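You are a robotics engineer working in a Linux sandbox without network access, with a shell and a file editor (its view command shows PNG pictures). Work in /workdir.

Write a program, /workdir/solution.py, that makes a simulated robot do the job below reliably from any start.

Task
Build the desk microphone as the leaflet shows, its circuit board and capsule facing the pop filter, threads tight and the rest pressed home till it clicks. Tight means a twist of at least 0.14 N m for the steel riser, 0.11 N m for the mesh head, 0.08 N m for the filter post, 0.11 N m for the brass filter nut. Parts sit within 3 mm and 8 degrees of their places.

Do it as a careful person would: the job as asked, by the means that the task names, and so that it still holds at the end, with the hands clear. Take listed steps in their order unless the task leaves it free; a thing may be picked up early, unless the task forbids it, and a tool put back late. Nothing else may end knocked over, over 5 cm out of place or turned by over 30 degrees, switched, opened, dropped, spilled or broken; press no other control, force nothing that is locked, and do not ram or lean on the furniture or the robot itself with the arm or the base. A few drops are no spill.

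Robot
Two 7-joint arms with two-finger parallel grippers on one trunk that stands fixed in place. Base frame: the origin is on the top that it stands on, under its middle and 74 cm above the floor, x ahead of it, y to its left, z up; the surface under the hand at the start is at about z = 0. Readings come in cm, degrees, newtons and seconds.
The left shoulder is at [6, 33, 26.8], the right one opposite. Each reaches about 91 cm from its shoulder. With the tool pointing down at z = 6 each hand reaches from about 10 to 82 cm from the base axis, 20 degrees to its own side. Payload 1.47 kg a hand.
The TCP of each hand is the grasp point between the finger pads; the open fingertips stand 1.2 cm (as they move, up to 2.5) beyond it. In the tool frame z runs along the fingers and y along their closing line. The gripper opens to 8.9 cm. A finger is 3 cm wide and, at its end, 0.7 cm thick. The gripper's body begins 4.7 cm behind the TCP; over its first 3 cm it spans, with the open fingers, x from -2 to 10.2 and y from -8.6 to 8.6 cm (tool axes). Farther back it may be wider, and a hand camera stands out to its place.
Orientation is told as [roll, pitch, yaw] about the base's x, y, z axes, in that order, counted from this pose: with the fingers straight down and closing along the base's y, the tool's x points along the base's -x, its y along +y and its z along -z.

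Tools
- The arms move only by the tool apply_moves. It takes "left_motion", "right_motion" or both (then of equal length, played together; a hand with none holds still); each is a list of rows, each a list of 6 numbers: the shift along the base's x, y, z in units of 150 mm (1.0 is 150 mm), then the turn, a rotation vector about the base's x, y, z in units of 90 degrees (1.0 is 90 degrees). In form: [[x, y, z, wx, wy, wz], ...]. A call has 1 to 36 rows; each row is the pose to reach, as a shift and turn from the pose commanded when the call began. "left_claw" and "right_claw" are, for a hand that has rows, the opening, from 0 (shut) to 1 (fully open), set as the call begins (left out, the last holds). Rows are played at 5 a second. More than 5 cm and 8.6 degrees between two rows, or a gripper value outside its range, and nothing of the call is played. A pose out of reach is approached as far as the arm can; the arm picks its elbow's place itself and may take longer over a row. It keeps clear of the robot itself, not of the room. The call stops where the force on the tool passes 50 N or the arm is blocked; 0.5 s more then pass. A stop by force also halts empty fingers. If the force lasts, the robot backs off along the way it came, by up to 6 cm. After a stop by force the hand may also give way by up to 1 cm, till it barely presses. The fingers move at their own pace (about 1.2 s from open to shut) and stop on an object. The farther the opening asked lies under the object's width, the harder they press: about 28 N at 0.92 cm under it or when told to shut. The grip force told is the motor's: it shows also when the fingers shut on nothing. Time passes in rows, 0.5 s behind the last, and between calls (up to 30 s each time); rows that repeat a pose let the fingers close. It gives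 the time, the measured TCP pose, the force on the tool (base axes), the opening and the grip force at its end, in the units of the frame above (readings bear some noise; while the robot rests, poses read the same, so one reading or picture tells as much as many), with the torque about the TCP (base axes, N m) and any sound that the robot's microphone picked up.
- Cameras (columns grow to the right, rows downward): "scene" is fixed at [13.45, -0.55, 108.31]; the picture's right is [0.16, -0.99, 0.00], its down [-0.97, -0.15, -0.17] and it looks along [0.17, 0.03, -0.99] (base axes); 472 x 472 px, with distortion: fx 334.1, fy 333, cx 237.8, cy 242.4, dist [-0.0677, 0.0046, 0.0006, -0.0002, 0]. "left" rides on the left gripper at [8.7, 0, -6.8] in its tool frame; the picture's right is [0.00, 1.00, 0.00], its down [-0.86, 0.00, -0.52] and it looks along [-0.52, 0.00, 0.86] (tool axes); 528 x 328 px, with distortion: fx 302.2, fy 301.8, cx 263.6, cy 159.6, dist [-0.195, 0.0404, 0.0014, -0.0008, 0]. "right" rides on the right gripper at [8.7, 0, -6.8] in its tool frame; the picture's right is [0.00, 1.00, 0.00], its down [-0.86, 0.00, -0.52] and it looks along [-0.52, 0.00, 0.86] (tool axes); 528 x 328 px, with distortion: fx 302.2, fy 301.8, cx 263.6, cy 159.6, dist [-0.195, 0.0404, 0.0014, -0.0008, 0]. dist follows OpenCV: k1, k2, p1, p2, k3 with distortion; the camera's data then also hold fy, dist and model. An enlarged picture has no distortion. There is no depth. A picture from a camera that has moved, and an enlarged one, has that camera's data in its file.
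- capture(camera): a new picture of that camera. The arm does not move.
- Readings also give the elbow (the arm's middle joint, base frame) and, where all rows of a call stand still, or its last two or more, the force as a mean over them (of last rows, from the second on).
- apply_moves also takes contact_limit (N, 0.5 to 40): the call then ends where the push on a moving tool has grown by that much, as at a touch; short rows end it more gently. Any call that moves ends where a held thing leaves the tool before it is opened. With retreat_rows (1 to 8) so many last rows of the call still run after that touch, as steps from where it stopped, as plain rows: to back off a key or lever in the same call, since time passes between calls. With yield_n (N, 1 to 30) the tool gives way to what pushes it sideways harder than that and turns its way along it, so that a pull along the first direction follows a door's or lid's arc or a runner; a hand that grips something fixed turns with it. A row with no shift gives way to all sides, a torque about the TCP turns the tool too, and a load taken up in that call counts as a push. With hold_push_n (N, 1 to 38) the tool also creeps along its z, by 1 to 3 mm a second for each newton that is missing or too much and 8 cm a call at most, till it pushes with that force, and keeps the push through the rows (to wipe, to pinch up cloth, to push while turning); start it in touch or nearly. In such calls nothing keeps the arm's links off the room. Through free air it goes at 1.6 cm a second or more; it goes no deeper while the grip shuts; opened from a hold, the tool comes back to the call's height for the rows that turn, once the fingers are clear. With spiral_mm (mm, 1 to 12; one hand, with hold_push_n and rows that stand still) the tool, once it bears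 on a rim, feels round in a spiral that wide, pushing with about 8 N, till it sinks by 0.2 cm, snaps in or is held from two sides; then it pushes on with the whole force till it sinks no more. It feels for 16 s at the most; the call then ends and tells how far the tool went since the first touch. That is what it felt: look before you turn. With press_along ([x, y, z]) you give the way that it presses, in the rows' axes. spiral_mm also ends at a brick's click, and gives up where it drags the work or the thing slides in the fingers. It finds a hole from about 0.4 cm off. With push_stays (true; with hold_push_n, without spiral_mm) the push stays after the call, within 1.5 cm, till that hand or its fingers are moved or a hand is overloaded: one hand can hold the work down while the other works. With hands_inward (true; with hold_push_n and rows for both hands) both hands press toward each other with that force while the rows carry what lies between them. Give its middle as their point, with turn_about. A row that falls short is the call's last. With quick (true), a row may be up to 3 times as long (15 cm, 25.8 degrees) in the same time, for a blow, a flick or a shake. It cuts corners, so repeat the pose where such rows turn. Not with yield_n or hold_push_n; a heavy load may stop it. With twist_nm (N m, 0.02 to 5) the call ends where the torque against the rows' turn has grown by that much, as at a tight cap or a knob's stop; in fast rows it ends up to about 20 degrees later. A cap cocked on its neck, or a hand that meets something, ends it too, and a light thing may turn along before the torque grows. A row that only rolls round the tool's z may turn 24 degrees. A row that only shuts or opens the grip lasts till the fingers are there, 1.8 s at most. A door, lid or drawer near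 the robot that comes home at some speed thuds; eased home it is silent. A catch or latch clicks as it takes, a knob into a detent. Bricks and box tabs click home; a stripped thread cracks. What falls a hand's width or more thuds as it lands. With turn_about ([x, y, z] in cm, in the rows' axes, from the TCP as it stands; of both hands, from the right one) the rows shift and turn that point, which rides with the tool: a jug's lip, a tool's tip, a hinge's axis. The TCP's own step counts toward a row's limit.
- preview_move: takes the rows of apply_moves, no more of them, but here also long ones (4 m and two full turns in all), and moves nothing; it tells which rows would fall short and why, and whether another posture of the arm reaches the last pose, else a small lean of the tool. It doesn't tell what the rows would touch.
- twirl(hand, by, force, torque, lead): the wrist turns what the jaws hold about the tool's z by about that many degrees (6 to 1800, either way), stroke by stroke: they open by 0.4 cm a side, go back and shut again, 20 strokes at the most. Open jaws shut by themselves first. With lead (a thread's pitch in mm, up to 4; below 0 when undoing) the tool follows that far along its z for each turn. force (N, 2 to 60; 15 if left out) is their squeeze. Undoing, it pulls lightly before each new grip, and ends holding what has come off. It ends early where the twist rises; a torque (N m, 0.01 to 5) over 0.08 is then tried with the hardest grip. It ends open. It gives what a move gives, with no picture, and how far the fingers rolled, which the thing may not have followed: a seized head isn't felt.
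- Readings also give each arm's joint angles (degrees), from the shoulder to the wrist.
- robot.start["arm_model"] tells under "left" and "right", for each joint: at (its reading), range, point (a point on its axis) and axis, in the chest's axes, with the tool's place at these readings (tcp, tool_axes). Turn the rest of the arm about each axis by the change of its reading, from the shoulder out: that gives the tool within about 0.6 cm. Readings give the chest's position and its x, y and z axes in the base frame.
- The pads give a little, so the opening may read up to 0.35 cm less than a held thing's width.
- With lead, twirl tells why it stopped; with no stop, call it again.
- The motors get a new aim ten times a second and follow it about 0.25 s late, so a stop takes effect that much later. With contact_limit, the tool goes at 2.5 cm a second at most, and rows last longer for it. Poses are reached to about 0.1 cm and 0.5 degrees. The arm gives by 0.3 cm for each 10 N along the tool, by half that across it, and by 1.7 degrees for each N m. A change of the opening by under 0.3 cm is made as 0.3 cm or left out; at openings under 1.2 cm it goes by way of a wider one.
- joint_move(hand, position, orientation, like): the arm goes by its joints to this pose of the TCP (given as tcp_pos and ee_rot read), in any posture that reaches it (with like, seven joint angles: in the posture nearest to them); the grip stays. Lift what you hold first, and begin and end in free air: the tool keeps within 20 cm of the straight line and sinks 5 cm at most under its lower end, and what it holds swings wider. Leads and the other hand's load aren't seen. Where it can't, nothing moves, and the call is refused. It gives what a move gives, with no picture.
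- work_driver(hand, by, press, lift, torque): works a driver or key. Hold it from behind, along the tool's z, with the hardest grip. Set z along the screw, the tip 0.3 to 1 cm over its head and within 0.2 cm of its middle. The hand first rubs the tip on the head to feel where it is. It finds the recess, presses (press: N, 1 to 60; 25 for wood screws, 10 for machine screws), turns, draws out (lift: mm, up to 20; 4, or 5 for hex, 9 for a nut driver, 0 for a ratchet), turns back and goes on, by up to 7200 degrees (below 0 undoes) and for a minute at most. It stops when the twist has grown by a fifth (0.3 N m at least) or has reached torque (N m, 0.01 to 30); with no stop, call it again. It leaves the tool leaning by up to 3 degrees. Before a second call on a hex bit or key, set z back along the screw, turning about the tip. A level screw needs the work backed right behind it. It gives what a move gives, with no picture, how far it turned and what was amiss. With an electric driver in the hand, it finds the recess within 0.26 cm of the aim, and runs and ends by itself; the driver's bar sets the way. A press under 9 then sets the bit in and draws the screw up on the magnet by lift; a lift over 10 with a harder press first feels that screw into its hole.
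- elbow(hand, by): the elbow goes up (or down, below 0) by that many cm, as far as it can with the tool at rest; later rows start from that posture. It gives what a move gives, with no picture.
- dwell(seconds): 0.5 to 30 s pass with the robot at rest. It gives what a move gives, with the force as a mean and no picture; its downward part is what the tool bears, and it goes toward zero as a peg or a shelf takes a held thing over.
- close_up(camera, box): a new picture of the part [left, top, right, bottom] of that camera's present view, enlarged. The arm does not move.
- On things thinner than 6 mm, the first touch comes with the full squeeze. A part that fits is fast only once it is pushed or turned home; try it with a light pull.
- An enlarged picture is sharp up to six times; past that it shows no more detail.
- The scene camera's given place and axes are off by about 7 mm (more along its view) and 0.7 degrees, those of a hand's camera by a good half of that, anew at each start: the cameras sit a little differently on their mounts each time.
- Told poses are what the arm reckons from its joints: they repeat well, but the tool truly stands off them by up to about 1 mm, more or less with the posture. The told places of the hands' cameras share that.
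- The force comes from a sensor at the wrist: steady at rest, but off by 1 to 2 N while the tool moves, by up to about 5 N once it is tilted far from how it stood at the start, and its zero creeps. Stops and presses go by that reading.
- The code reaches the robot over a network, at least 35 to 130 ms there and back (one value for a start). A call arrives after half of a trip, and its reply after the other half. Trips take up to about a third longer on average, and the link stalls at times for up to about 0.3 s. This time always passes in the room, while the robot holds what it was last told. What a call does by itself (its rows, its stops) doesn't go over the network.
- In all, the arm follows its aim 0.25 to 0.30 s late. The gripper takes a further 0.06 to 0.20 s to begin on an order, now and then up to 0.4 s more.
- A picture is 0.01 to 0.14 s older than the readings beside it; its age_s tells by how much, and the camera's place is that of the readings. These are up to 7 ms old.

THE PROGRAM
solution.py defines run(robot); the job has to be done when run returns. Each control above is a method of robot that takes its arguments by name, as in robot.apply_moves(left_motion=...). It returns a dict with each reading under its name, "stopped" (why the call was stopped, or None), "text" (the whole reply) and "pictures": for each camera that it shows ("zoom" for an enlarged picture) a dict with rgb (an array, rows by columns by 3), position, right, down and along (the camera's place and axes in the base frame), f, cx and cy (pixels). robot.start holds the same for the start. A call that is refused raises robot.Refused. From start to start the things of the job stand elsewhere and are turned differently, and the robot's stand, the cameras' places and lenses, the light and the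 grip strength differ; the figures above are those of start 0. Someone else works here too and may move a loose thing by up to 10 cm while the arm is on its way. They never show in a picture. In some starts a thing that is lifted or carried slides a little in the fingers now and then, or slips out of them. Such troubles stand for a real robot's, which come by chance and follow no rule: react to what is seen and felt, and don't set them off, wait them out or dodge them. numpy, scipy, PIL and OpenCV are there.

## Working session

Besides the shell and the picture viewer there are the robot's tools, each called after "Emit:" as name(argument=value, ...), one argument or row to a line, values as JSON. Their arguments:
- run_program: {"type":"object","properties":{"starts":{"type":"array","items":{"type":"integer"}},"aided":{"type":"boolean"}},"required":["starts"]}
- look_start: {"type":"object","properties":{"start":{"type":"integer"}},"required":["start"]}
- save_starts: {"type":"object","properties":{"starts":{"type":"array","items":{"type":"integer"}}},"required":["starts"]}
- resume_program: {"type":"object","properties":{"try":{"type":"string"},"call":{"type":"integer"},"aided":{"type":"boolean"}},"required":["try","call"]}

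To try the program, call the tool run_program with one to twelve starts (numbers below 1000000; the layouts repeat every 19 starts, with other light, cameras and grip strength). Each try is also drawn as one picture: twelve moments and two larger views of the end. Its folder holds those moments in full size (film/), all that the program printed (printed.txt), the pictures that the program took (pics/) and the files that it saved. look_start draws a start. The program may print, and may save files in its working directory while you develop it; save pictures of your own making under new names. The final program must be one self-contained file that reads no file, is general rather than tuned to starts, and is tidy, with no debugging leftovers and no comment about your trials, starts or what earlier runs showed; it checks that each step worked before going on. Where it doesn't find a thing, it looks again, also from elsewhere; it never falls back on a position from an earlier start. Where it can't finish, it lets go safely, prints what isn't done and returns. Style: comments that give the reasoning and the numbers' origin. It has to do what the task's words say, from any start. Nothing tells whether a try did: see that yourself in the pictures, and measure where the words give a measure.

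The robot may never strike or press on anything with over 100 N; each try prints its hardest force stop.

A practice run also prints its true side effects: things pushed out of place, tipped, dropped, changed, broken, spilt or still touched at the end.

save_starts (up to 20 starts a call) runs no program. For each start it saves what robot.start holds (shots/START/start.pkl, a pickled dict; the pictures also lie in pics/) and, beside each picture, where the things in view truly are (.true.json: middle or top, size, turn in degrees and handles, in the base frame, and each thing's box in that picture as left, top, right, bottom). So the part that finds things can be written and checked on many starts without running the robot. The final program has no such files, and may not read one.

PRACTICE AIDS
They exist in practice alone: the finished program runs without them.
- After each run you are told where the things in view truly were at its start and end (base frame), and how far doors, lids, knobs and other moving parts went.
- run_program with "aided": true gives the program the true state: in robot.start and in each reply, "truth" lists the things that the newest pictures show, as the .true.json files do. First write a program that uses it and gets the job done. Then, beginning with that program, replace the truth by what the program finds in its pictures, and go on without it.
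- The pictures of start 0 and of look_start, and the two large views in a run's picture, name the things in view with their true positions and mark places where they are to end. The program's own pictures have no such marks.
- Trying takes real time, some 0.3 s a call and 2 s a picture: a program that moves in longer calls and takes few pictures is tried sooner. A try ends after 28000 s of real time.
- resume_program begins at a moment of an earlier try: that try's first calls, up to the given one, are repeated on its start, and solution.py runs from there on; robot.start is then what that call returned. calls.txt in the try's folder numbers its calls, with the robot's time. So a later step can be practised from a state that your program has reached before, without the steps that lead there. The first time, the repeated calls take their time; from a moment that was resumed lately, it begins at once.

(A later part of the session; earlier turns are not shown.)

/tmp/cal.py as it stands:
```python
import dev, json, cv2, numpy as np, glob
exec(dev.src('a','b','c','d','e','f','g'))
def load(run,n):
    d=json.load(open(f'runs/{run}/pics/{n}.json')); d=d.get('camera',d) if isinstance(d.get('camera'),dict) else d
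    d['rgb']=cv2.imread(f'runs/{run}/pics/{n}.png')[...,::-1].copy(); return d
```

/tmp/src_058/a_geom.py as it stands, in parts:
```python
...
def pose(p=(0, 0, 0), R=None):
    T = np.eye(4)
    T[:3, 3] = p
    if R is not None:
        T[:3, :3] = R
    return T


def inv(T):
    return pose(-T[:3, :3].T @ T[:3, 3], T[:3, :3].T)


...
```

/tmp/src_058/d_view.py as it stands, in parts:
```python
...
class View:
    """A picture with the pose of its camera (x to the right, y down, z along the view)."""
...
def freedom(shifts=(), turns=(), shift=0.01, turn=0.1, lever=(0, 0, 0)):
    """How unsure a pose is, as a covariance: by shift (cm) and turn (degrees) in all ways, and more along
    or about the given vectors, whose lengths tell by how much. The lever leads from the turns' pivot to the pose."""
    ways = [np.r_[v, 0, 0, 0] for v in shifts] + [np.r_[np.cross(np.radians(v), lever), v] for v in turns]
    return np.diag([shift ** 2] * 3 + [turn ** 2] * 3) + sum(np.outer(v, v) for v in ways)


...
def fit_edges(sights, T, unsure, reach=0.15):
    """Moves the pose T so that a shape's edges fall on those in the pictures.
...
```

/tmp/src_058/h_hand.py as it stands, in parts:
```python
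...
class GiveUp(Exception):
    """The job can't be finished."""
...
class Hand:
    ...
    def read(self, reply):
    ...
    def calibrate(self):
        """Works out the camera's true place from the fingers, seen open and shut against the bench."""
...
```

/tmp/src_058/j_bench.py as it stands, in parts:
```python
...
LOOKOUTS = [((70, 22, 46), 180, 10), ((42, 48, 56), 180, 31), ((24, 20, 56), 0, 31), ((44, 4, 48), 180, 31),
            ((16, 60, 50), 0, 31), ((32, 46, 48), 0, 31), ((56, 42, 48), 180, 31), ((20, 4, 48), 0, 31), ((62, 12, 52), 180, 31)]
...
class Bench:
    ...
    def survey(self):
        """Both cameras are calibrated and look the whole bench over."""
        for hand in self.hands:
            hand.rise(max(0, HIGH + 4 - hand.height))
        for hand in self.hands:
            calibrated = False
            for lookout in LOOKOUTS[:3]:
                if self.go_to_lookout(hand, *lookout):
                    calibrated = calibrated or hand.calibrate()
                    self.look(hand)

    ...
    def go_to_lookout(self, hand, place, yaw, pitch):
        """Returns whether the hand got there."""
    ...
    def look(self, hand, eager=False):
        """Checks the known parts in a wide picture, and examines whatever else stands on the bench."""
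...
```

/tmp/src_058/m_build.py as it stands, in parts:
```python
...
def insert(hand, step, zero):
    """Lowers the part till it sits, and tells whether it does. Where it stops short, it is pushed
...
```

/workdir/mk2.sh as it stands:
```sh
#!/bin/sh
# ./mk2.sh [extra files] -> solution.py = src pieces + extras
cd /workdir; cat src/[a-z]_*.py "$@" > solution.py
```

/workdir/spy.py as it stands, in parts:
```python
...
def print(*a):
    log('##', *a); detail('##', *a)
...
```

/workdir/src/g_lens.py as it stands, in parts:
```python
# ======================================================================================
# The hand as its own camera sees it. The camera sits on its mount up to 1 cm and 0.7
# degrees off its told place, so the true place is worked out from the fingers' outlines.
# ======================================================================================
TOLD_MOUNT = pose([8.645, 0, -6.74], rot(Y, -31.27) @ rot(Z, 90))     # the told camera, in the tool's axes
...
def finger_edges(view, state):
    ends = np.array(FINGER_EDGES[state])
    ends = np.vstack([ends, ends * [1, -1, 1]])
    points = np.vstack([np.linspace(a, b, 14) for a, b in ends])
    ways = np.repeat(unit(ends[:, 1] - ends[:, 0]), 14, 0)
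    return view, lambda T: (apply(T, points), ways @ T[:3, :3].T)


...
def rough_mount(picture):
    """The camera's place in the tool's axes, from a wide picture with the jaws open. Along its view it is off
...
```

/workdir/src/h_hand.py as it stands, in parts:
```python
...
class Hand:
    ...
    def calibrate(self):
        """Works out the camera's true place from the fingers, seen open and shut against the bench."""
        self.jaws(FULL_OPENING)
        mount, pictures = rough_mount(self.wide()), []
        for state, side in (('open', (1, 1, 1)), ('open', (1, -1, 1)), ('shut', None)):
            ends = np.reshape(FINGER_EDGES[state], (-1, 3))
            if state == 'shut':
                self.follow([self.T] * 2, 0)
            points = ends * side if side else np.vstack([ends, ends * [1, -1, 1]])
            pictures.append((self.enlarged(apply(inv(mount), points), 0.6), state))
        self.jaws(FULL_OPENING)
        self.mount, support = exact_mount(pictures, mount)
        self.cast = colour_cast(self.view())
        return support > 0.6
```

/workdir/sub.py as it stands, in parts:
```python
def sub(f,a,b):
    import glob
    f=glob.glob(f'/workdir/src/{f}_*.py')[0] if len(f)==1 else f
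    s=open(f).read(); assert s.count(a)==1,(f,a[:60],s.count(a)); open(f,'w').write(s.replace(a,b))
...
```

View /tmp/m.png

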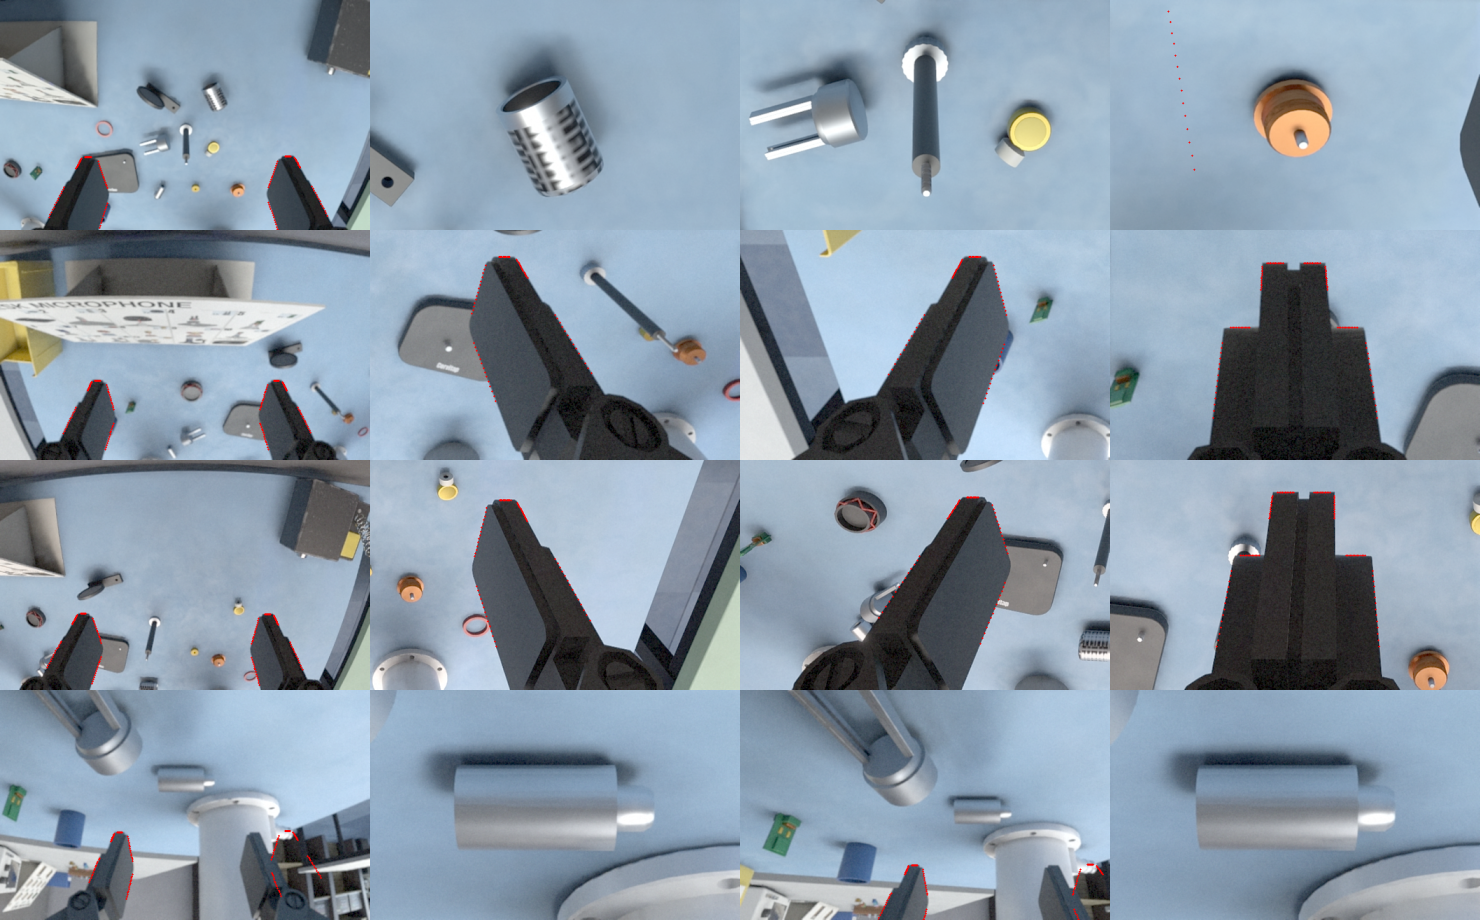

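```bash
cd /workdir && python3 - <<'E'
from sub import *
sub('j','''        for hand in self.hands:
            calibrated = False
            for lookout in LOOKOUTS[:3]:
                if self.go_to_lookout(hand, *lookout):
                    calibrated = calibrated or hand.calibrate()
                    self.look(hand)
''','''        for hand in self.hands:
            if not any(self.go_to_lookout(hand, *lookout) and hand.calibrate() for lookout in LOOKOUTS):
                raise GiveUp(f"the {hand.side} camera can't be calibrated")
            for lookout in LOOKOUTS[:3]:
                if self.go_to_lookout(hand, *lookout):
                    self.look(hand)
''')
sub('h','''        """Works out the camera's true place from the fingers, seen open and shut against the bench."""''',
'''        """Works out the camera's true place from the fingers, seen open and shut against the bench.
        Returns whether the pictures bear it out: a true fit has 0.7 or more, one that is a finger off has 0.3."""''')
sub('g','''# The hand as its own camera sees it. The camera sits on its mount up to 1 cm and 0.7
# degrees off its told place, so the true place is worked out from the fingers' outlines.''',
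'''# The hand as its own camera sees it. The camera may sit on its mount over 1 cm and 0.7
# degrees off its told place, so the true place is worked out from the fingers' outlines.''')
E
grep -n "def go_to_lookout" -A10 src/j_bench.py
```

```text
124:    def go_to_lookout(self, hand, place, yaw, pitch):
125-        """Returns whether the hand got there."""
126-        R = tool_axes(yaw, pitch)
127-        T = pose(np.multiply(place, [1, hand.outward, 1]) - R @ TOLD_MOUNT[:3, 3], R)
128-        self.ready(hand)
129-        for q in hand.postures(T)[:1]:
130-            with suppress(Setback):
131-                hand.jump(T, q)
132-        return alike(hand.T, T, 1.5, 5)
133-
134-    def look_round(self, place):
```

Emit:
save_starts(
  starts=[400,401,402,403,404,405,406,407,408,409,410,411,412,413,414,415,416,417,418,419],
)

```text
shots/400: start.pkl, pics/000_scene.true.json, pics/000_right.true.json, pics/000_left.true.json
shots/401: start.pkl, pics/000_scene.true.json, pics/000_right.true.json, pics/000_left.true.json
shots/402: start.pkl, pics/000_scene.true.json, pics/000_right.true.json, pics/000_left.true.json
shots/403: start.pkl, pics/000_scene.true.json, pics/000_right.true.json, pics/000_left.true.json
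shots/404: start.pkl, pics/000_scene.true.json, pics/000_right.true.json, pics/000_left.true.json
shots/405: start.pkl, pics/000_scene.true.json, pics/000_right.true.json, pics/000_left.true.json
shots/406: start.pkl, pics/000_scene.true.json, pics/000_right.true.json, pics/000_left.true.json
shots/407: start.pkl, pics/000_scene.true.json, pics/000_right.true.json, pics/000_left.true.json
shots/408: start.pkl, pics/000_scene.true.json, pics/000_right.true.json, pics/000_left.true.json
shots/409: start.pkl, pics/000_scene.true.json, pics/000_right.true.json, pics/000_left.true.json
shots/410: start.pkl, pics/000_scene.true.json, pics/000_right.true.json, pics/000_left.true.json
shots/411: start.pkl, pics/000_scene.true.json, pics/000_right.true.json, pics/000_left.true.json
shots/412: start.pkl, pics/000_scene.true.json, pics/000_right.true.json, pics/000_left.true.json
shots/413: start.pkl, pics/000_scene.true.json, pics/000_right.true.json, pics/000_left.true.json
shots/414: start.pkl, pics/000_scene.true.json, pics/000_right.true.json, pics/000_left.true.json
shots/415: start.pkl, pics/000_scene.true.json, pics/000_right.true.json, pics/000_left.true.json
shots/416: start.pkl, pics/000_scene.true.json, pics/000_right.true.json, pics/000_left.true.json
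shots/417: start.pkl, pics/000_scene.true.json, pics/000_right.true.json, pics/000_left.true.json
shots/418: start.pkl, pics/000_scene.true.json, pics/000_right.true.json, pics/000_left.true.json
shots/419: start.pkl, pics/000_scene.true.json, pics/000_right.true.json, pics/000_left.true.json
```

Emit:
save_starts(
  starts=[420,421,422,423,424,425,426,427,428,429,430,431,432,433,434,435,436,437,438,439],
)

```text
shots/420: start.pkl, pics/000_scene.true.json, pics/000_right.true.json, pics/000_left.true.json
shots/421: start.pkl, pics/000_scene.true.json, pics/000_right.true.json, pics/000_left.true.json
shots/422: start.pkl, pics/000_scene.true.json, pics/000_right.true.json, pics/000_left.true.json
shots/423: start.pkl, pics/000_scene.true.json, pics/000_right.true.json, pics/000_left.true.json
shots/424: start.pkl, pics/000_scene.true.json, pics/000_right.true.json, pics/000_left.true.json
shots/425: start.pkl, pics/000_scene.true.json, pics/000_right.true.json, pics/000_left.true.json
shots/426: start.pkl, pics/000_scene.true.json, pics/000_right.true.json, pics/000_left.true.json
shots/427: start.pkl, pics/000_scene.true.json, pics/000_right.true.json, pics/000_left.true.json
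shots/428: start.pkl, pics/000_scene.true.json, pics/000_right.true.json, pics/000_left.true.json
shots/429: start.pkl, pics/000_scene.true.json, pics/000_right.true.json, pics/000_left.true.json
shots/430: start.pkl, pics/000_scene.true.json, pics/000_right.true.json, pics/000_left.true.json
shots/431: start.pkl, pics/000_scene.true.json, pics/000_right.true.json, pics/000_left.true.json
shots/432: start.pkl, pics/000_scene.true.json, pics/000_right.true.json, pics/000_left.true.json
shots/433: start.pkl, pics/000_scene.true.json, pics/000_right.true.json, pics/000_left.true.json
shots/434: start.pkl, pics/000_scene.true.json, pics/000_right.true.json, pics/000_left.true.json
shots/435: start.pkl, pics/000_scene.true.json, pics/000_right.true.json, pics/000_left.true.json
shots/436: start.pkl, pics/000_scene.true.json, pics/000_right.true.json, pics/000_left.true.json
shots/437: start.pkl, pics/000_scene.true.json, pics/000_right.true.json, pics/000_left.true.json
shots/438: start.pkl, pics/000_scene.true.json, pics/000_right.true.json, pics/000_left.true.json
shots/439: start.pkl, pics/000_scene.true.json, pics/000_right.true.json, pics/000_left.true.json
```

Emit:
save_starts(
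  starts=[440,441,442,443,444,445,446,447,448,449,450,451,452,453,454,455,456,457,458,459],
)

```text
shots/440: start.pkl, pics/000_scene.true.json, pics/000_right.true.json, pics/000_left.true.json
shots/441: start.pkl, pics/000_scene.true.json, pics/000_right.true.json, pics/000_left.true.json
shots/442: start.pkl, pics/000_scene.true.json, pics/000_right.true.json, pics/000_left.true.json
shots/443: start.pkl, pics/000_scene.true.json, pics/000_right.true.json, pics/000_left.true.json
shots/444: start.pkl, pics/000_scene.true.json, pics/000_right.true.json, pics/000_left.true.json
shots/445: start.pkl, pics/000_scene.true.json, pics/000_right.true.json, pics/000_left.true.json
shots/446: start.pkl, pics/000_scene.true.json, pics/000_right.true.json, pics/000_left.true.json
shots/447: start.pkl, pics/000_scene.true.json, pics/000_right.true.json, pics/000_left.true.json
shots/448: start.pkl, pics/000_scene.true.json, pics/000_right.true.json, pics/000_left.true.json
shots/449: start.pkl, pics/000_scene.true.json, pics/000_right.true.json, pics/000_left.true.json
shots/450: start.pkl, pics/000_scene.true.json, pics/000_right.true.json, pics/000_left.true.json
shots/451: start.pkl, pics/000_scene.true.json, pics/000_right.true.json, pics/000_left.true.json
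shots/452: start.pkl, pics/000_scene.true.json, pics/000_right.true.json, pics/000_left.true.json
shots/453: start.pkl, pics/000_scene.true.json, pics/000_right.true.json, pics/000_left.true.json
shots/454: start.pkl, pics/000_scene.true.json, pics/000_right.true.json, pics/000_left.true.json
shots/455: start.pkl, pics/000_scene.true.json, pics/000_right.true.json, pics/000_left.true.json
shots/456: start.pkl, pics/000_scene.true.json, pics/000_right.true.json, pics/000_left.true.json
shots/457: start.pkl, pics/000_scene.true.json, pics/000_right.true.json, pics/000_left.true.json
shots/458: start.pkl, pics/000_scene.true.json, pics/000_right.true.json, pics/000_left.true.json
shots/459: start.pkl, pics/000_scene.true.json, pics/000_right.true.json, pics/000_left.true.json
```

```bash
cd /workdir && cat > /tmp/t.py <<'E'
exec(open('/tmp/cal.py').read())
import pickle,time
out=[]
for s in range(400,460):
    st=pickle.load(open(f'shots/{s}/start.pkl','rb'))
    for side in ('left','right'):
        p=st['pictures'][side]; m=rough_mount(p); D=inv(TOLD_MOUNT)@m
        sup=fit_edges([finger_edges(View(p,m),'open')],pose(),freedom(shift=0.01,turn=0.01))[1]
        out.append((sup,*D[:3,3]))
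        if sup<0.55 or abs(D[2,3])>1.1 or abs(D[:2,3]).max()>0.6: print(s,side,'%.2f'%sup,D[:3,3],st[side+'_width'])
A=np.array(out); print(A.mean(0),A.std(0),A.min(0),A.max(0),sep='\n')
E
OMP_NUM_THREADS=1 timeout 560 python3 -c "import sys; sys.path.insert(0,'.'); exec(open('/tmp/t.py').read())"; python3 inner.py 058 '{300:(40.8,2.9,-157),301:(32.1,-1.7,-138),302:(22.5,8.1,3),303:(18.5,-2.0,-5),305:(43.2,21.3,80),306:(17.6,-14.6,14),307:(34.7,1.7,11),308:(21.8,-5.0,120),309:(33.7,0.8,-88),310:(19.9,9.1,-161),311:(26.8,16.0,-24)}'
```

```text
402 right 0.70 [ 0.788 -0.224 -0.861] 8.87
418 left 0.80 [ 0.62  -0.103 -0.395] 8.88
438 right 0.71 [ 0.66  -0.218 -0.173] 8.89
440 right 0.53 [-0.125 -0.229  0.121] 8.89
449 left 0.84 [0.14  0.422 1.256] 8.88
[ 0.766  0.024  0.034 -0.019]
[0.08  0.235 0.241 0.466]
[ 0.531 -0.581 -0.509 -0.925]
[0.886 0.788 0.556 1.256]
```

View /tmp/m.png

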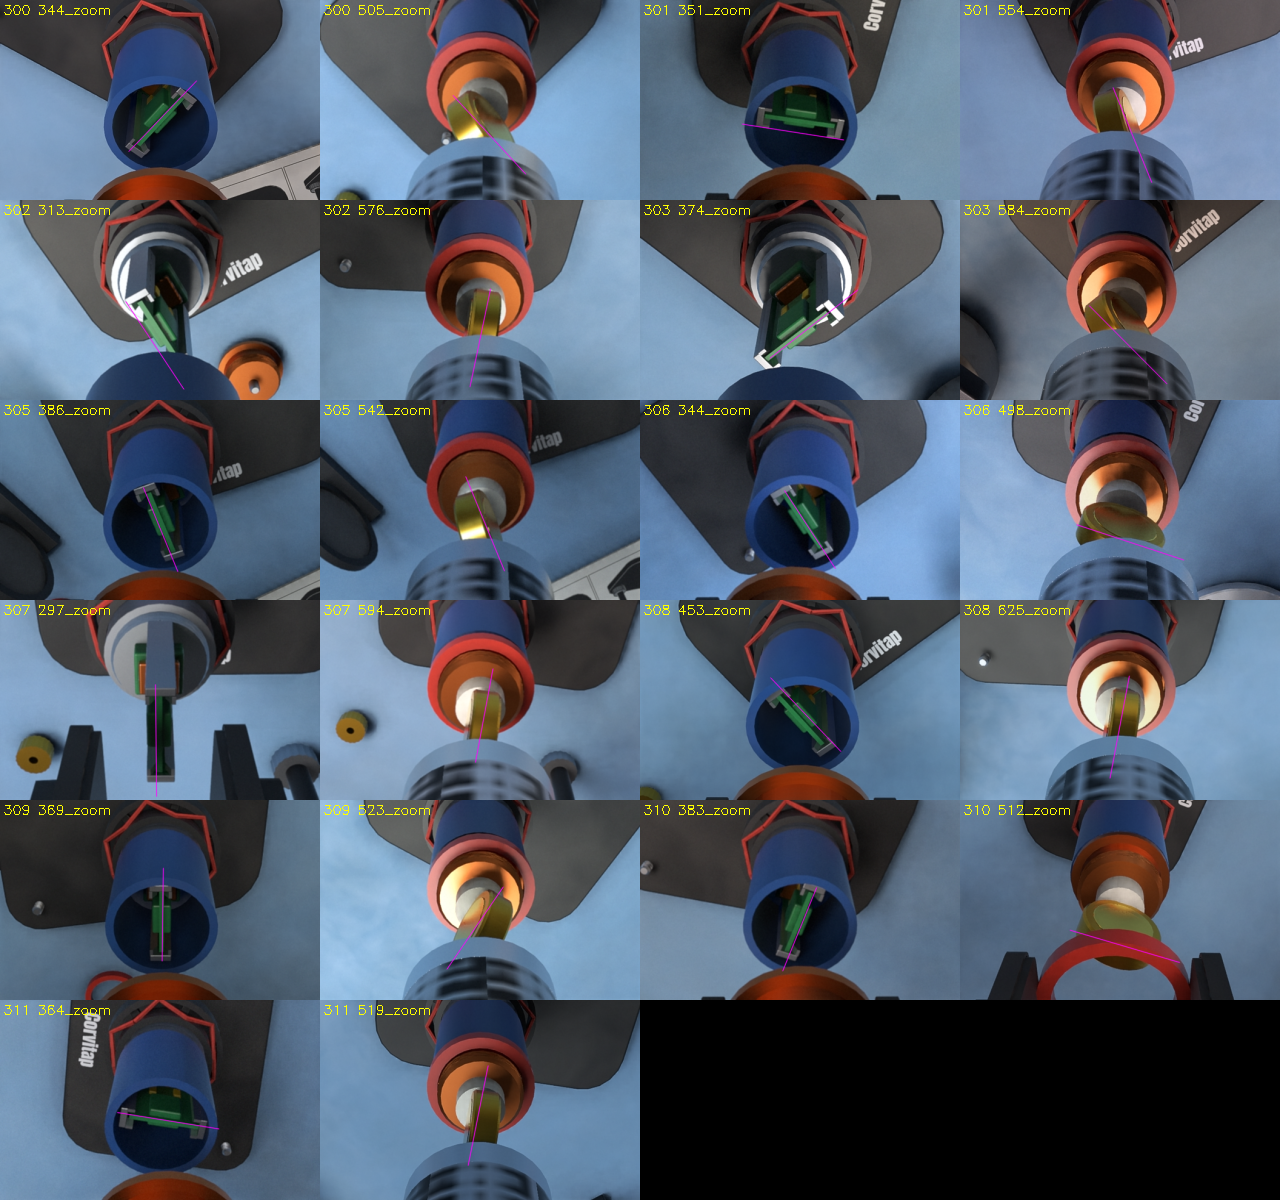

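```bash
cd /workdir && ./mk2.sh spy.py && python3 -c "import ast;ast.parse(open('solution.py').read())"
```

```text
(no output)
```

Emit:
run_program(
  starts=[304,402,449,438,440,418,312,313,314,315,316,317],
  aided=true,
)

```text
start 304: the program ran to its end; ended at 1422 s after 844 calls; force stops 0; side effects: none; picture: runs/063_start304/film.png
truly, at the start (base frame, cm): cast microphone foot middle [40.1, 6.7, 1.4], turned 8.0 degrees; circuit board middle [22.9, 11.4, 2.0], turned -117.0 degrees; blue body sleeve middle [34.0, 32.1, 2.5], turned -63.0 degrees; red trim ring middle [11.4, -12.9, 0.3], turned 95.0 degrees; pop filter middle [39.6, -26.0, 3.9], turned 148.0 degrees; steel riser middle [20.9, 6.2, 1.1], turned 6.0 degrees; shock mount middle [35.5, 41.6, 1.3], turned 99.0 degrees; microphone frame middle [18.6, -2.4, 2.0], turned 58.0 degrees; copper capsule deck middle [27.2, -18.5, 1.4], turned -92.0 degrees; gold capsule middle [52.7, -20.6, 0.7], turned -24.0 degrees; mesh head middle [49.5, -9.1, 2.1], turned 176.0 degrees; filter post middle [57.5, -6.2, 7.2], turned -81.0 degrees; brass filter nut middle [35.0, -5.5, 0.7], turned -67.0 degrees; leaflet middle [65.6, 23.6, 13.3], turned -84.0 degrees
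truly, at the end (base frame, cm): cast microphone foot middle [40.0, 6.7, 1.4], turned 8.0 degrees; blue body sleeve middle [38.3, 5.5, 11.8], turned -58.0 degrees; red trim ring middle [38.3, 5.6, 14.9], turned 101.0 degrees; pop filter middle [45.9, 8.2, 17.7], turned 8.0 degrees; steel riser middle [38.3, 5.5, 4.1], turned -157.0 degrees; shock mount middle [38.3, 5.5, 6.9], turned 105.0 degrees; microphone frame middle [38.3, 5.5, 10.6], turned 5.0 degrees; copper capsule deck middle [38.3, 5.5, 15.3], turned -80.0 degrees; mesh head middle [38.3, 5.5, 17.9], turned -67.0 degrees; filter post middle [45.3, 12.1, 8.8], turned -33.0 degrees; brass filter nut middle [45.3, 12.1, 15.6], turned 113.0 degrees
truly, parts that move: solder station heat knob turns from 0 (shut) to 270 (open) degrees: 0 at the start, 0 to 0 on the way, 0 at the end

start 402: the program ran to its end; ended at 1395 s after 852 calls; force stops 0; side effects: none; picture: runs/063_start402/film.png
truly, at the start (base frame, cm): cast microphone foot middle [36.4, 3.0, 1.4], turned 11.0 degrees; circuit board middle [46.6, 22.0, 2.0], turned 3.0 degrees; blue body sleeve middle [40.7, 40.5, 2.5], turned 154.0 degrees; red trim ring middle [8.7, -5.5, 0.3], turned 137.0 degrees; pop filter middle [38.7, -19.4, 3.9], turned 115.0 degrees; steel riser middle [18.8, 11.3, 1.1], turned 11.0 degrees; shock mount middle [34.9, 29.5, 1.3], turned -44.0 degrees; microphone frame middle [20.8, -2.8, 2.0], turned 64.0 degrees; copper capsule deck middle [53.5, -4.2, 1.4], turned 50.0 degrees; gold capsule middle [39.6, -27.6, 0.7], turned 169.0 degrees; mesh head middle [61.8, -4.2, 2.1], turned 28.0 degrees; filter post middle [45.3, -9.3, 7.2], turned -94.0 degrees; brass filter nut middle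 [29.3, -10.9, 0.7], turned -114.0 degrees; leaflet middle [63.3, 29.1, 13.3], turned -96.0 degrees; solder station heat knob middle [63.0, -44.1, 2.8], turned to 0.0 degrees (shut 0.0, open 270.0)
truly, at the end (base frame, cm): cast microphone foot middle [36.4, 3.0, 1.4], turned 11.0 degrees; blue body sleeve middle [34.7, 1.7, 11.8], turned 166.0 degrees; red trim ring middle [34.7, 1.7, 14.9], turned 148.0 degrees; pop filter middle [42.1, 4.9, 17.7], turned 12.0 degrees; steel riser middle [34.7, 1.7, 4.1], turned 16.0 degrees; shock mount middle [34.7, 1.7, 6.9], turned -33.0 degrees; microphone frame middle [34.7, 1.7, 10.6], turned 12.0 degrees; copper capsule deck middle [34.7, 1.7, 15.3], turned 61.0 degrees; mesh head middle [34.7, 1.7, 17.9], turned 118.0 degrees; filter post middle [41.3, 8.6, 8.8], turned -23.0 degrees; brass filter nut middle [41.3, 8.6, 15.6], turned -133.0 degrees
truly, parts that move: solder station heat knob turns from 0 (shut) to 270 (open) degrees: 0 at the start, 0 to 0 on the way, 0 at the end

start 449: the program ran to its end; ended at 1488 s after 895 calls; force stops 0; side effects: none; picture: runs/063_start449/film.png
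truly, at the start (base frame, cm): cast microphone foot middle [33.4, -4.0, 1.4], turned -94.0 degrees; circuit board middle [47.3, -1.0, 2.0], turned 101.0 degrees; blue body sleeve middle [37.5, 15.1, 2.5], turned 9.0 degrees; red trim ring middle [38.5, -28.8, 0.3], turned -75.0 degrees; pop filter middle [56.8, -33.9, 3.9], turned 60.0 degrees; steel riser middle [26.4, -22.5, 1.1], turned 39.0 degrees; shock mount middle [55.0, -6.3, 1.3], turned -9.0 degrees; microphone frame middle [48.5, 8.2, 2.0], turned 72.0 degrees; copper capsule deck middle [20.9, -7.4, 1.4], turned 159.0 degrees; gold capsule middle [37.5, -19.9, 0.7], turned 51.0 degrees; mesh head middle [44.1, -9.0, 2.1], turned -92.0 degrees; filter post middle [49.2, -16.4, 7.2], turned -94.0 degrees; brass filter nut middle [40.0, -51.8, 0.7], turned -52.0 degrees; leaflet middle [67.1, 19.9, 13.3], turned -89.0 degrees; solder station heat knob middle [63.0, -54.1, 2.8], turned to 0.0 degrees (shut 0.0, open 270.0); solder station middle [70.2, -60.2, 6.8], turned -100.0 degrees
truly, at the end (base frame, cm): cast microphone foot middle [33.4, -4.0, 1.4], turned -94.0 degrees; circuit board middle [32.5, -2.0, 11.8], turned -94.0 degrees; blue body sleeve middle [32.5, -2.1, 11.8], turned -85.0 degrees; red trim ring middle [32.5, -2.1, 14.9], turned -169.0 degrees; pop filter middle [33.6, -10.0, 17.7], turned -94.0 degrees; steel riser middle [32.5, -2.0, 4.1], turned -97.0 degrees; shock mount middle [32.5, -2.0, 6.9], turned -103.0 degrees; microphone frame middle [32.5, -2.0, 10.6], turned 86.0 degrees; copper capsule deck middle [32.5, -2.0, 15.3], turned 67.0 degrees; mesh head middle [32.5, -2.0, 17.9], turned -14.0 degrees; filter post middle [37.5, -10.2, 8.8], turned -98.0 degrees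; brass filter nut middle [37.5, -10.2, 15.6], turned -19.0 degrees
truly, parts that move: solder station heat knob turns from 0 (shut) to 270 (open) degrees: 0 at the start, 0 to 0 on the way, 0 at the end

start 438: the program ran to its end; ended at 1381 s after 844 calls; force stops 0; side effects: none; picture: runs/063_start438/film.png
truly, at the start (base frame, cm): cast microphone foot middle [42.6, 23.4, 1.4], turned 80.0 degrees; circuit board middle [40.4, 47.5, 2.0], turned 36.0 degrees; blue body sleeve middle [26.0, 57.3, 2.5], turned -3.0 degrees; red trim ring middle [53.2, 6.7, 0.3], turned -71.0 degrees; pop filter middle [43.4, 9.1, 3.9], turned 101.0 degrees; steel riser middle [48.3, 51.7, 1.1], turned 106.0 degrees; shock mount middle [30.0, 39.7, 1.3], turned -138.0 degrees; microphone frame middle [30.7, 4.3, 2.0], turned 83.0 degrees; copper capsule deck middle [27.4, 26.4, 1.4], turned 99.0 degrees; gold capsule middle [20.3, -5.8, 0.7], turned -163.0 degrees; mesh head middle [46.2, -14.7, 2.1], turned 142.0 degrees; filter post middle [36.9, -0.2, 7.2], turned -83.0 degrees; brass filter nut middle [23.2, -17.3, 0.7], turned 99.0 degrees; leaflet middle [67.8, 33.6, 13.3], turned -88.0 degrees; solder station heat knob middle [63.0, -34.1, 2.8], turned to 0.0 degrees (shut 0.0, open 270.0)
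truly, at the end (base frame, cm): cast microphone foot middle [42.5, 23.4, 1.4], turned 80.0 degrees; blue body sleeve middle [43.2, 21.4, 11.8], turned 73.0 degrees; red trim ring middle [43.2, 21.4, 14.9], turned 8.0 degrees; pop filter middle [42.9, 29.4, 17.7], turned 81.0 degrees; steel riser middle [43.2, 21.4, 4.1], turned -90.0 degrees; shock mount middle [43.2, 21.4, 6.9], turned -64.0 degrees; microphone frame middle [43.2, 21.4, 10.6], turned 80.0 degrees; mesh head middle [43.2, 21.4, 17.9], turned -106.0 degrees; filter post middle [39.0, 30.0, 8.8], turned 88.0 degrees; brass filter nut middle [39.0, 30.0, 15.6], turned 165.0 degrees
truly, parts that move: solder station heat knob turns from 0 (shut) to 270 (open) degrees: 0 at the start, 0 to 0 on the way, 0 at the end

start 440: the program ran to its end; ended at 1526 s after 876 calls; force stops 0; side effects: none; picture: runs/063_start440/film.png
truly, at the start (base frame, cm): cast microphone foot middle [36.4, 3.0, 1.4], turned 11.0 degrees; circuit board middle [46.6, 22.0, 2.0], turned 3.0 degrees; blue body sleeve middle [40.7, 40.5, 2.5], turned 154.0 degrees; red trim ring middle [8.7, -5.5, 0.3], turned 137.0 degrees; pop filter middle [38.7, -19.4, 3.9], turned 115.0 degrees; steel riser middle [18.8, 11.3, 1.1], turned 11.0 degrees; shock mount middle [34.9, 29.5, 1.3], turned -44.0 degrees; microphone frame middle [20.8, -2.8, 2.0], turned 64.0 degrees; copper capsule deck middle [53.5, -4.2, 1.4], turned 50.0 degrees; gold capsule middle [39.6, -27.6, 0.7], turned 169.0 degrees; mesh head middle [61.8, -4.2, 2.1], turned 28.0 degrees; filter post middle [45.3, -9.3, 7.2], turned -94.0 degrees; brass filter nut middle [29.3, -10.9, 0.7], turned -114.0 degrees; leaflet middle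 [63.3, 29.1, 13.3], turned -96.0 degrees; solder station heat knob middle [63.0, -44.1, 2.8], turned to 0.0 degrees (shut 0.0, open 270.0); solder station middle [70.2, -50.2, 6.8], turned -100.0 degrees
truly, at the end (base frame, cm): cast microphone foot middle [36.4, 2.9, 1.4], turned 10.0 degrees; blue body sleeve middle [34.7, 1.6, 11.8], turned 164.0 degrees; red trim ring middle [34.7, 1.7, 14.9], turned -12.0 degrees; pop filter middle [42.2, 4.7, 17.7], turned 11.0 degrees; steel riser middle [34.7, 1.6, 4.1], turned -44.0 degrees; shock mount middle [34.7, 1.6, 6.9], turned -34.0 degrees; microphone frame middle [34.7, 1.6, 10.6], turned -170.0 degrees; copper capsule deck middle [34.7, 1.6, 15.3], turned 60.0 degrees; mesh head middle [34.7, 1.6, 17.9], turned 178.0 degrees; filter post middle [41.4, 8.5, 8.8], turned 7.0 degrees; brass filter nut middle [41.4, 8.5, 15.6], turned 49.0 degrees
truly, parts that move: solder station heat knob turns from 0 (shut) to 270 (open) degrees: 0 at the start, 0 to 0 on the way, 0 at the end

start 418: the program ran to its end; ended at 1565 s after 917 calls; force stops 0; side effects: none; picture: runs/063_start418/film.png
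truly, at the start (base frame, cm): cast microphone foot middle [40.1, 6.7, 1.4], turned 8.0 degrees; circuit board middle [22.9, 11.4, 2.0], turned -117.0 degrees; blue body sleeve middle [34.0, 32.1, 2.5], turned -63.0 degrees; red trim ring middle [11.4, -12.9, 0.3], turned 95.0 degrees; pop filter middle [39.6, -26.0, 3.9], turned 148.0 degrees; steel riser middle [20.9, 6.2, 1.1], turned 6.0 degrees; shock mount middle [35.5, 41.6, 1.3], turned 99.0 degrees; microphone frame middle [18.6, -2.4, 2.0], turned 58.0 degrees; copper capsule deck middle [27.2, -18.5, 1.4], turned -92.0 degrees; gold capsule middle [52.7, -20.6, 0.7], turned -24.0 degrees; mesh head middle [49.5, -9.1, 2.1], turned 176.0 degrees; filter post middle [57.5, -6.2, 7.2], turned -81.0 degrees; brass filter nut middle [35.0, -5.5, 0.7], turned -67.0 degrees; leaflet middle [65.6, 23.6, 13.3], turned -84.0 degrees
truly, at the end (base frame, cm): cast microphone foot middle [40.1, 6.7, 1.4], turned 7.0 degrees; blue body sleeve middle [38.3, 5.5, 11.8], turned -55.0 degrees; red trim ring middle [38.4, 5.6, 14.9], turned 102.0 degrees; pop filter middle [46.0, 8.2, 17.7], turned 8.0 degrees; steel riser middle [38.4, 5.5, 4.1], turned 95.0 degrees; shock mount middle [38.4, 5.5, 6.9], turned 107.0 degrees; microphone frame middle [38.4, 5.5, 10.6], turned -173.0 degrees; copper capsule deck middle [38.4, 5.5, 15.3], turned -77.0 degrees; mesh head middle [38.4, 5.5, 17.9], turned -59.0 degrees; filter post middle [45.4, 12.0, 8.8], turned 26.0 degrees; brass filter nut middle [45.4, 12.0, 15.6], turned 81.0 degrees
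truly, parts that move: solder station heat knob turns from 0 (shut) to 270 (open) degrees: 0 at the start, 0 to 0 on the way, 0 at the end

start 312: the program ran to its end; ended at 1647 s after 966 calls; force stops 0; side effects: none; picture: runs/063_start312/film.png
truly, at the start (base frame, cm): cast microphone foot middle [36.5, 10.7, 1.4], turned -107.0 degrees; circuit board middle [50.3, 44.7, 2.0], turned 59.0 degrees; blue body sleeve middle [35.1, 25.7, 2.5], turned -94.0 degrees; red trim ring middle [25.1, 26.5, 0.3], turned 70.0 degrees; pop filter middle [61.4, -11.4, 3.9], turned -34.0 degrees; steel riser middle [45.2, 37.8, 1.1], turned 2.0 degrees; shock mount middle [49.3, 53.7, 1.3], turned 77.0 degrees; microphone frame middle [43.3, 29.1, 2.0], turned 177.0 degrees; copper capsule deck middle [49.8, 4.5, 1.4], turned -177.0 degrees; gold capsule middle [53.7, -19.7, 0.7], turned 62.0 degrees; mesh head middle [34.8, -2.7, 2.1], turned -2.0 degrees; filter post middle [51.2, -1.6, 7.2], turned -67.0 degrees; brass filter nut middle [24.3, 6.1, 0.7], turned 103.0 degrees; leaflet middle [67.3, 30.7, 13.3], turned -88.0 degrees; parts bin middle [66.0, 75.0, 6.3], turned -93.0 degrees
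truly, at the end (base frame, cm): cast microphone foot middle [36.5, 10.7, 1.4], turned -108.0 degrees; blue body sleeve middle [36.1, 12.8, 11.8], turned 162.0 degrees; red trim ring middle [36.1, 12.7, 14.9], turned -38.0 degrees; pop filter middle [35.3, 4.7, 17.7], turned -108.0 degrees; steel riser middle [36.1, 12.8, 4.1], turned -144.0 degrees; shock mount middle [36.1, 12.8, 6.9], turned -31.0 degrees; microphone frame middle [36.1, 12.8, 10.6], turned 72.0 degrees; copper capsule deck middle [36.1, 12.8, 15.3], turned 75.0 degrees; mesh head middle [36.1, 12.8, 17.9], turned 69.0 degrees; filter post middle [39.1, 3.6, 8.8], turned -14.0 degrees; brass filter nut middle [39.1, 3.6, 15.6], turned 114.0 degrees
truly, parts that move: solder station heat knob turns from 0 (shut) to 270 (open) degrees: 0 at the start, 0 to 0 on the way, 0 at the end

start 313: the program ran to its end; ended at 1712 s after 982 calls; force stops 0; side effects: none; picture: runs/063_start313/film.png
truly, at the start (base frame, cm): cast microphone foot middle [17.3, -13.1, 1.4], turned -12.0 degrees; circuit board middle [32.5, 8.3, 2.0], turned -14.0 degrees; blue body sleeve middle [44.7, 40.3, 2.5], turned 61.0 degrees; red trim ring middle [21.7, -26.6, 0.3], turned -137.0 degrees; pop filter middle [24.4, -34.9, 3.9], turned -74.0 degrees; steel riser middle [45.6, -14.3, 1.1], turned 86.0 degrees; shock mount middle [18.6, 14.7, 1.3], turned 78.0 degrees; microphone frame middle [11.5, 0.6, 2.0], turned -86.0 degrees; copper capsule deck middle [11.4, -25.3, 1.4], turned 85.0 degrees; gold capsule middle [44.5, -32.2, 0.7], turned -129.0 degrees; mesh head middle [27.5, -46.9, 2.1], turned -44.0 degrees; filter post middle [41.9, -24.8, 7.2], turned -74.0 degrees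; brass filter nut middle [30.5, -18.2, 0.7], turned -62.0 degrees; leaflet middle [63.2, 10.6, 13.3], turned -90.0 degrees; solder station heat knob middle [58.0, -54.1, 2.8], turned to 0.0 degrees (shut 0.0, open 270.0); solder station middle [65.2, -60.2, 6.8], turned -100.0 degrees
truly, at the end (base frame, cm): cast microphone foot middle [17.3, -13.1, 1.4], turned -12.0 degrees; blue body sleeve middle [15.3, -13.7, 11.8], turned 50.0 degrees; red trim ring middle [15.2, -13.6, 14.9], turned -109.0 degrees; pop filter middle [23.3, -13.7, 17.7], turned -11.0 degrees; steel riser middle [15.2, -13.7, 4.1], turned 117.0 degrees; shock mount middle [15.2, -13.7, 6.9], turned 66.0 degrees; microphone frame middle [15.2, -13.7, 10.6], turned 168.0 degrees; copper capsule deck middle [15.2, -13.7, 15.3], turned 82.0 degrees; mesh head middle [15.2, -13.7, 17.9], turned 112.0 degrees; filter post middle [24.0, -9.8, 8.8], turned -6.0 degrees; brass filter nut middle [24.0, -9.8, 15.6], turned -111.0 degrees
truly, parts that move: solder station heat knob turns from 0 (shut) to 270 (open) degrees: 0 at the start, 0 to 0 on the way, 0 at the end

start 314: the program ran to its end; ended at 1613 s after 939 calls; force stops 0; side effects: none; picture: runs/063_start314/film.png
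truly, at the start (base frame, cm): cast microphone foot middle [28.2, 2.2, 1.4], turned -106.0 degrees; circuit board middle [33.9, 36.4, 2.0], turned -161.0 degrees; blue body sleeve middle [27.6, 43.7, 2.5], turned -161.0 degrees; red trim ring middle [17.5, -43.0, 0.3], turned 28.0 degrees; pop filter middle [49.8, -2.5, 3.9], turned -164.0 degrees; steel riser middle [15.7, 25.8, 1.1], turned -159.0 degrees; shock mount middle [38.8, 20.3, 1.3], turned 71.0 degrees; microphone frame middle [23.9, 19.7, 2.0], turned -57.0 degrees; copper capsule deck middle [25.7, -32.0, 1.4], turned -88.0 degrees; gold capsule middle [43.0, -35.9, 0.7], turned -169.0 degrees; mesh head middle [14.6, -11.0, 2.1], turned 86.0 degrees; filter post middle [39.0, -14.6, 7.2], turned -80.0 degrees; brass filter nut middle [29.2, -25.1, 0.7], turned -172.0 degrees; solder station heat knob middle [58.0, -49.1, 2.8], turned to 0.0 degrees (shut 0.0, open 270.0); solder station middle [65.2, -55.2, 6.8], turned -100.0 degrees; leaflet middle [61.5, 28.3, 13.3], turned -91.0 degrees
truly, at the end (base frame, cm): cast microphone foot middle [28.3, 2.2, 1.4], turned -107.0 degrees; blue body sleeve middle [27.8, 4.3, 11.8], turned 92.0 degrees; red trim ring middle [27.9, 4.3, 14.9], turned -169.0 degrees; pop filter middle [27.2, -3.8, 17.7], turned -106.0 degrees; steel riser middle [27.9, 4.3, 4.1], turned -80.0 degrees; shock mount middle [27.9, 4.3, 6.9], turned -35.0 degrees; microphone frame middle [27.9, 4.3, 10.6], turned -107.0 degrees; copper capsule deck middle [27.9, 4.3, 15.3], turned 165.0 degrees; mesh head middle [27.9, 4.3, 17.9], turned 71.0 degrees; filter post middle [31.0, -4.8, 8.8], turned -86.0 degrees; brass filter nut middle [31.0, -4.8, 15.6], turned 153.0 degrees
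truly, parts that move: solder station heat knob turns from 0 (shut) to 270 (open) degrees: 0 at the start, 0 to 0 on the way, 0 at the end

start 315: the program ran to its end; ended at 1502 s after 922 calls; force stops 0; side effects: none; picture: runs/063_start315/film.png
truly, at the start (base frame, cm): cast microphone foot middle [17.1, 9.2, 1.4], turned 160.0 degrees; circuit board middle [44.0, 16.5, 2.0], turned -58.0 degrees; blue body sleeve middle [39.5, 32.4, 2.5], turned -42.0 degrees; red trim ring middle [36.6, -8.8, 0.3], turned 144.0 degrees; pop filter middle [10.4, -20.5, 3.9], turned -160.0 degrees; steel riser middle [31.6, 26.8, 1.1], turned -151.0 degrees; shock mount middle [21.5, -9.5, 1.3], turned 135.0 degrees; microphone frame middle [47.3, 5.3, 2.0], turned 74.0 degrees; copper capsule deck middle [34.5, 0.6, 1.4], turned -24.0 degrees; gold capsule middle [36.4, -33.2, 0.7], turned 172.0 degrees; mesh head middle [55.9, -16.1, 2.1], turned -14.0 degrees; filter post middle [42.8, -16.6, 7.2], turned -124.0 degrees; brass filter nut middle [29.8, -20.0, 0.7], turned 11.0 degrees; leaflet middle [67.2, 14.4, 13.3], turned -89.0 degrees; solder station heat knob middle [63.0, -54.1, 2.8], turned to 0.0 degrees (shut 0.0, open 270.0)
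truly, at the end (base frame, cm): cast microphone foot middle [17.1, 9.2, 1.4], turned 160.0 degrees; blue body sleeve middle [19.2, 9.5, 11.8], turned 117.0 degrees; red trim ring middle [19.2, 9.4, 14.9], turned -16.0 degrees; pop filter middle [11.2, 10.5, 17.7], turned 160.0 degrees; steel riser middle [19.2, 9.4, 4.1], turned -12.0 degrees; shock mount middle [19.2, 9.4, 6.9], turned -65.0 degrees; microphone frame middle [19.2, 9.4, 10.6], turned -21.0 degrees; mesh head middle [19.2, 9.4, 17.9], turned 65.0 degrees; filter post middle [9.9, 6.9, 8.8], turned -108.0 degrees; brass filter nut middle [9.9, 6.9, 15.6], turned 141.0 degrees
truly, parts that move: solder station heat knob turns from 0 (shut) to 270 (open) degrees: 0 at the start, 0 to 0 on the way, 0 at the end

start 316: the program ran to its end; ended at 1684 s after 987 calls; force stops 0; side effects: none; picture: runs/063_start316/film.png
truly, at the start (base frame, cm): cast microphone foot middle [33.4, -4.0, 1.4], turned -94.0 degrees; circuit board middle [47.3, -1.0, 2.0], turned 101.0 degrees; blue body sleeve middle [37.5, 15.1, 2.5], turned 9.0 degrees; red trim ring middle [38.5, -28.8, 0.3], turned -75.0 degrees; pop filter middle [56.8, -33.9, 3.9], turned 60.0 degrees; steel riser middle [26.4, -22.5, 1.1], turned 39.0 degrees; shock mount middle [55.0, -6.3, 1.3], turned -9.0 degrees; microphone frame middle [48.5, 8.1, 2.0], turned 72.0 degrees; copper capsule deck middle [20.9, -7.4, 1.4], turned 159.0 degrees; gold capsule middle [37.5, -19.9, 0.7], turned 51.0 degrees; mesh head middle [44.1, -9.0, 2.1], turned -92.0 degrees; filter post middle [49.1, -16.4, 7.2], turned -94.0 degrees; brass filter nut middle [40.0, -51.8, 0.7], turned -52.0 degrees; leaflet middle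 [67.1, 19.9, 13.3], turned -89.0 degrees
truly, at the end (base frame, cm): cast microphone foot middle [33.4, -4.0, 1.4], turned -94.0 degrees; blue body sleeve middle [32.5, -2.0, 11.8], turned 60.0 degrees; red trim ring middle [32.5, -2.1, 14.9], turned -164.0 degrees; pop filter middle [33.6, -10.1, 17.7], turned -94.0 degrees; steel riser middle [32.5, -2.1, 4.1], turned 152.0 degrees; shock mount middle [32.5, -2.1, 6.9], turned -103.0 degrees; microphone frame middle [32.5, -2.1, 10.6], turned -95.0 degrees; mesh head middle [32.5, -2.1, 17.9], turned -87.0 degrees; filter post middle [37.6, -10.3, 8.8], turned 160.0 degrees; brass filter nut middle [37.6, -10.3, 15.6], turned 155.0 degrees
truly, parts that move: solder station heat knob turns from 0 (shut) to 270 (open) degrees: 0 at the start, 0 to 0 on the way, 0 at the end

start 317: the program ran to its end; ended at 1456 s after 854 calls; force stops 0; side effects: none; picture: runs/063_start317/film.png
truly, at the start (base frame, cm): cast microphone foot middle [41.1, 6.7, 1.4], turned -17.0 degrees; circuit board middle [21.4, -1.5, 2.0], turned 165.0 degrees; blue body sleeve middle [23.6, 43.0, 2.5], turned 6.0 degrees; red trim ring middle [16.7, -21.7, 0.3], turned 23.0 degrees; pop filter middle [28.6, -27.4, 3.9], turned 30.0 degrees; steel riser middle [43.7, 24.4, 1.1], turned 159.0 degrees; shock mount middle [41.1, 35.1, 1.3], turned 51.0 degrees; microphone frame middle [30.6, 29.9, 2.0], turned 30.0 degrees; copper capsule deck middle [24.6, 16.8, 1.4], turned 67.0 degrees; gold capsule middle [29.9, -8.6, 0.7], turned 122.0 degrees; mesh head middle [49.1, -20.5, 2.1], turned -112.0 degrees; filter post middle [53.6, -9.7, 7.2], turned -110.0 degrees; brass filter nut middle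 [21.2, 4.1, 0.7], turned -83.0 degrees; leaflet middle [66.7, 25.8, 13.3], turned -90.0 degrees; solder station heat knob middle [63.0, -44.1, 2.8], turned to 0.0 degrees (shut 0.0, open 270.0)
truly, at the end (base frame, cm): cast microphone foot middle [41.1, 6.7, 1.4], turned -17.0 degrees; blue body sleeve middle [39.0, 6.3, 11.8], turned -11.0 degrees; red trim ring middle [39.0, 6.3, 14.9], turned 5.0 degrees; pop filter middle [47.1, 5.6, 17.7], turned -16.0 degrees; steel riser middle [39.0, 6.3, 4.1], turned -129.0 degrees; shock mount middle [39.0, 6.3, 6.9], turned 35.0 degrees; microphone frame middle [39.0, 6.3, 10.6], turned -17.0 degrees; copper capsule deck middle [39.0, 6.3, 15.3], turned 50.0 degrees; gold capsule middle [39.0, 6.3, 17.8], turned 163.0 degrees; mesh head middle [39.0, 6.3, 17.9], turned -57.0 degrees; filter post middle [48.1, 9.4, 8.8], turned -65.0 degrees; brass filter nut middle [48.1, 9.4, 15.6], turned -85.0 degrees
truly, parts that move: solder station heat knob turns from 0 (shut) to 270 (open) degrees: 0 at the start, 0 to 0 on the way, 0 at the end
```

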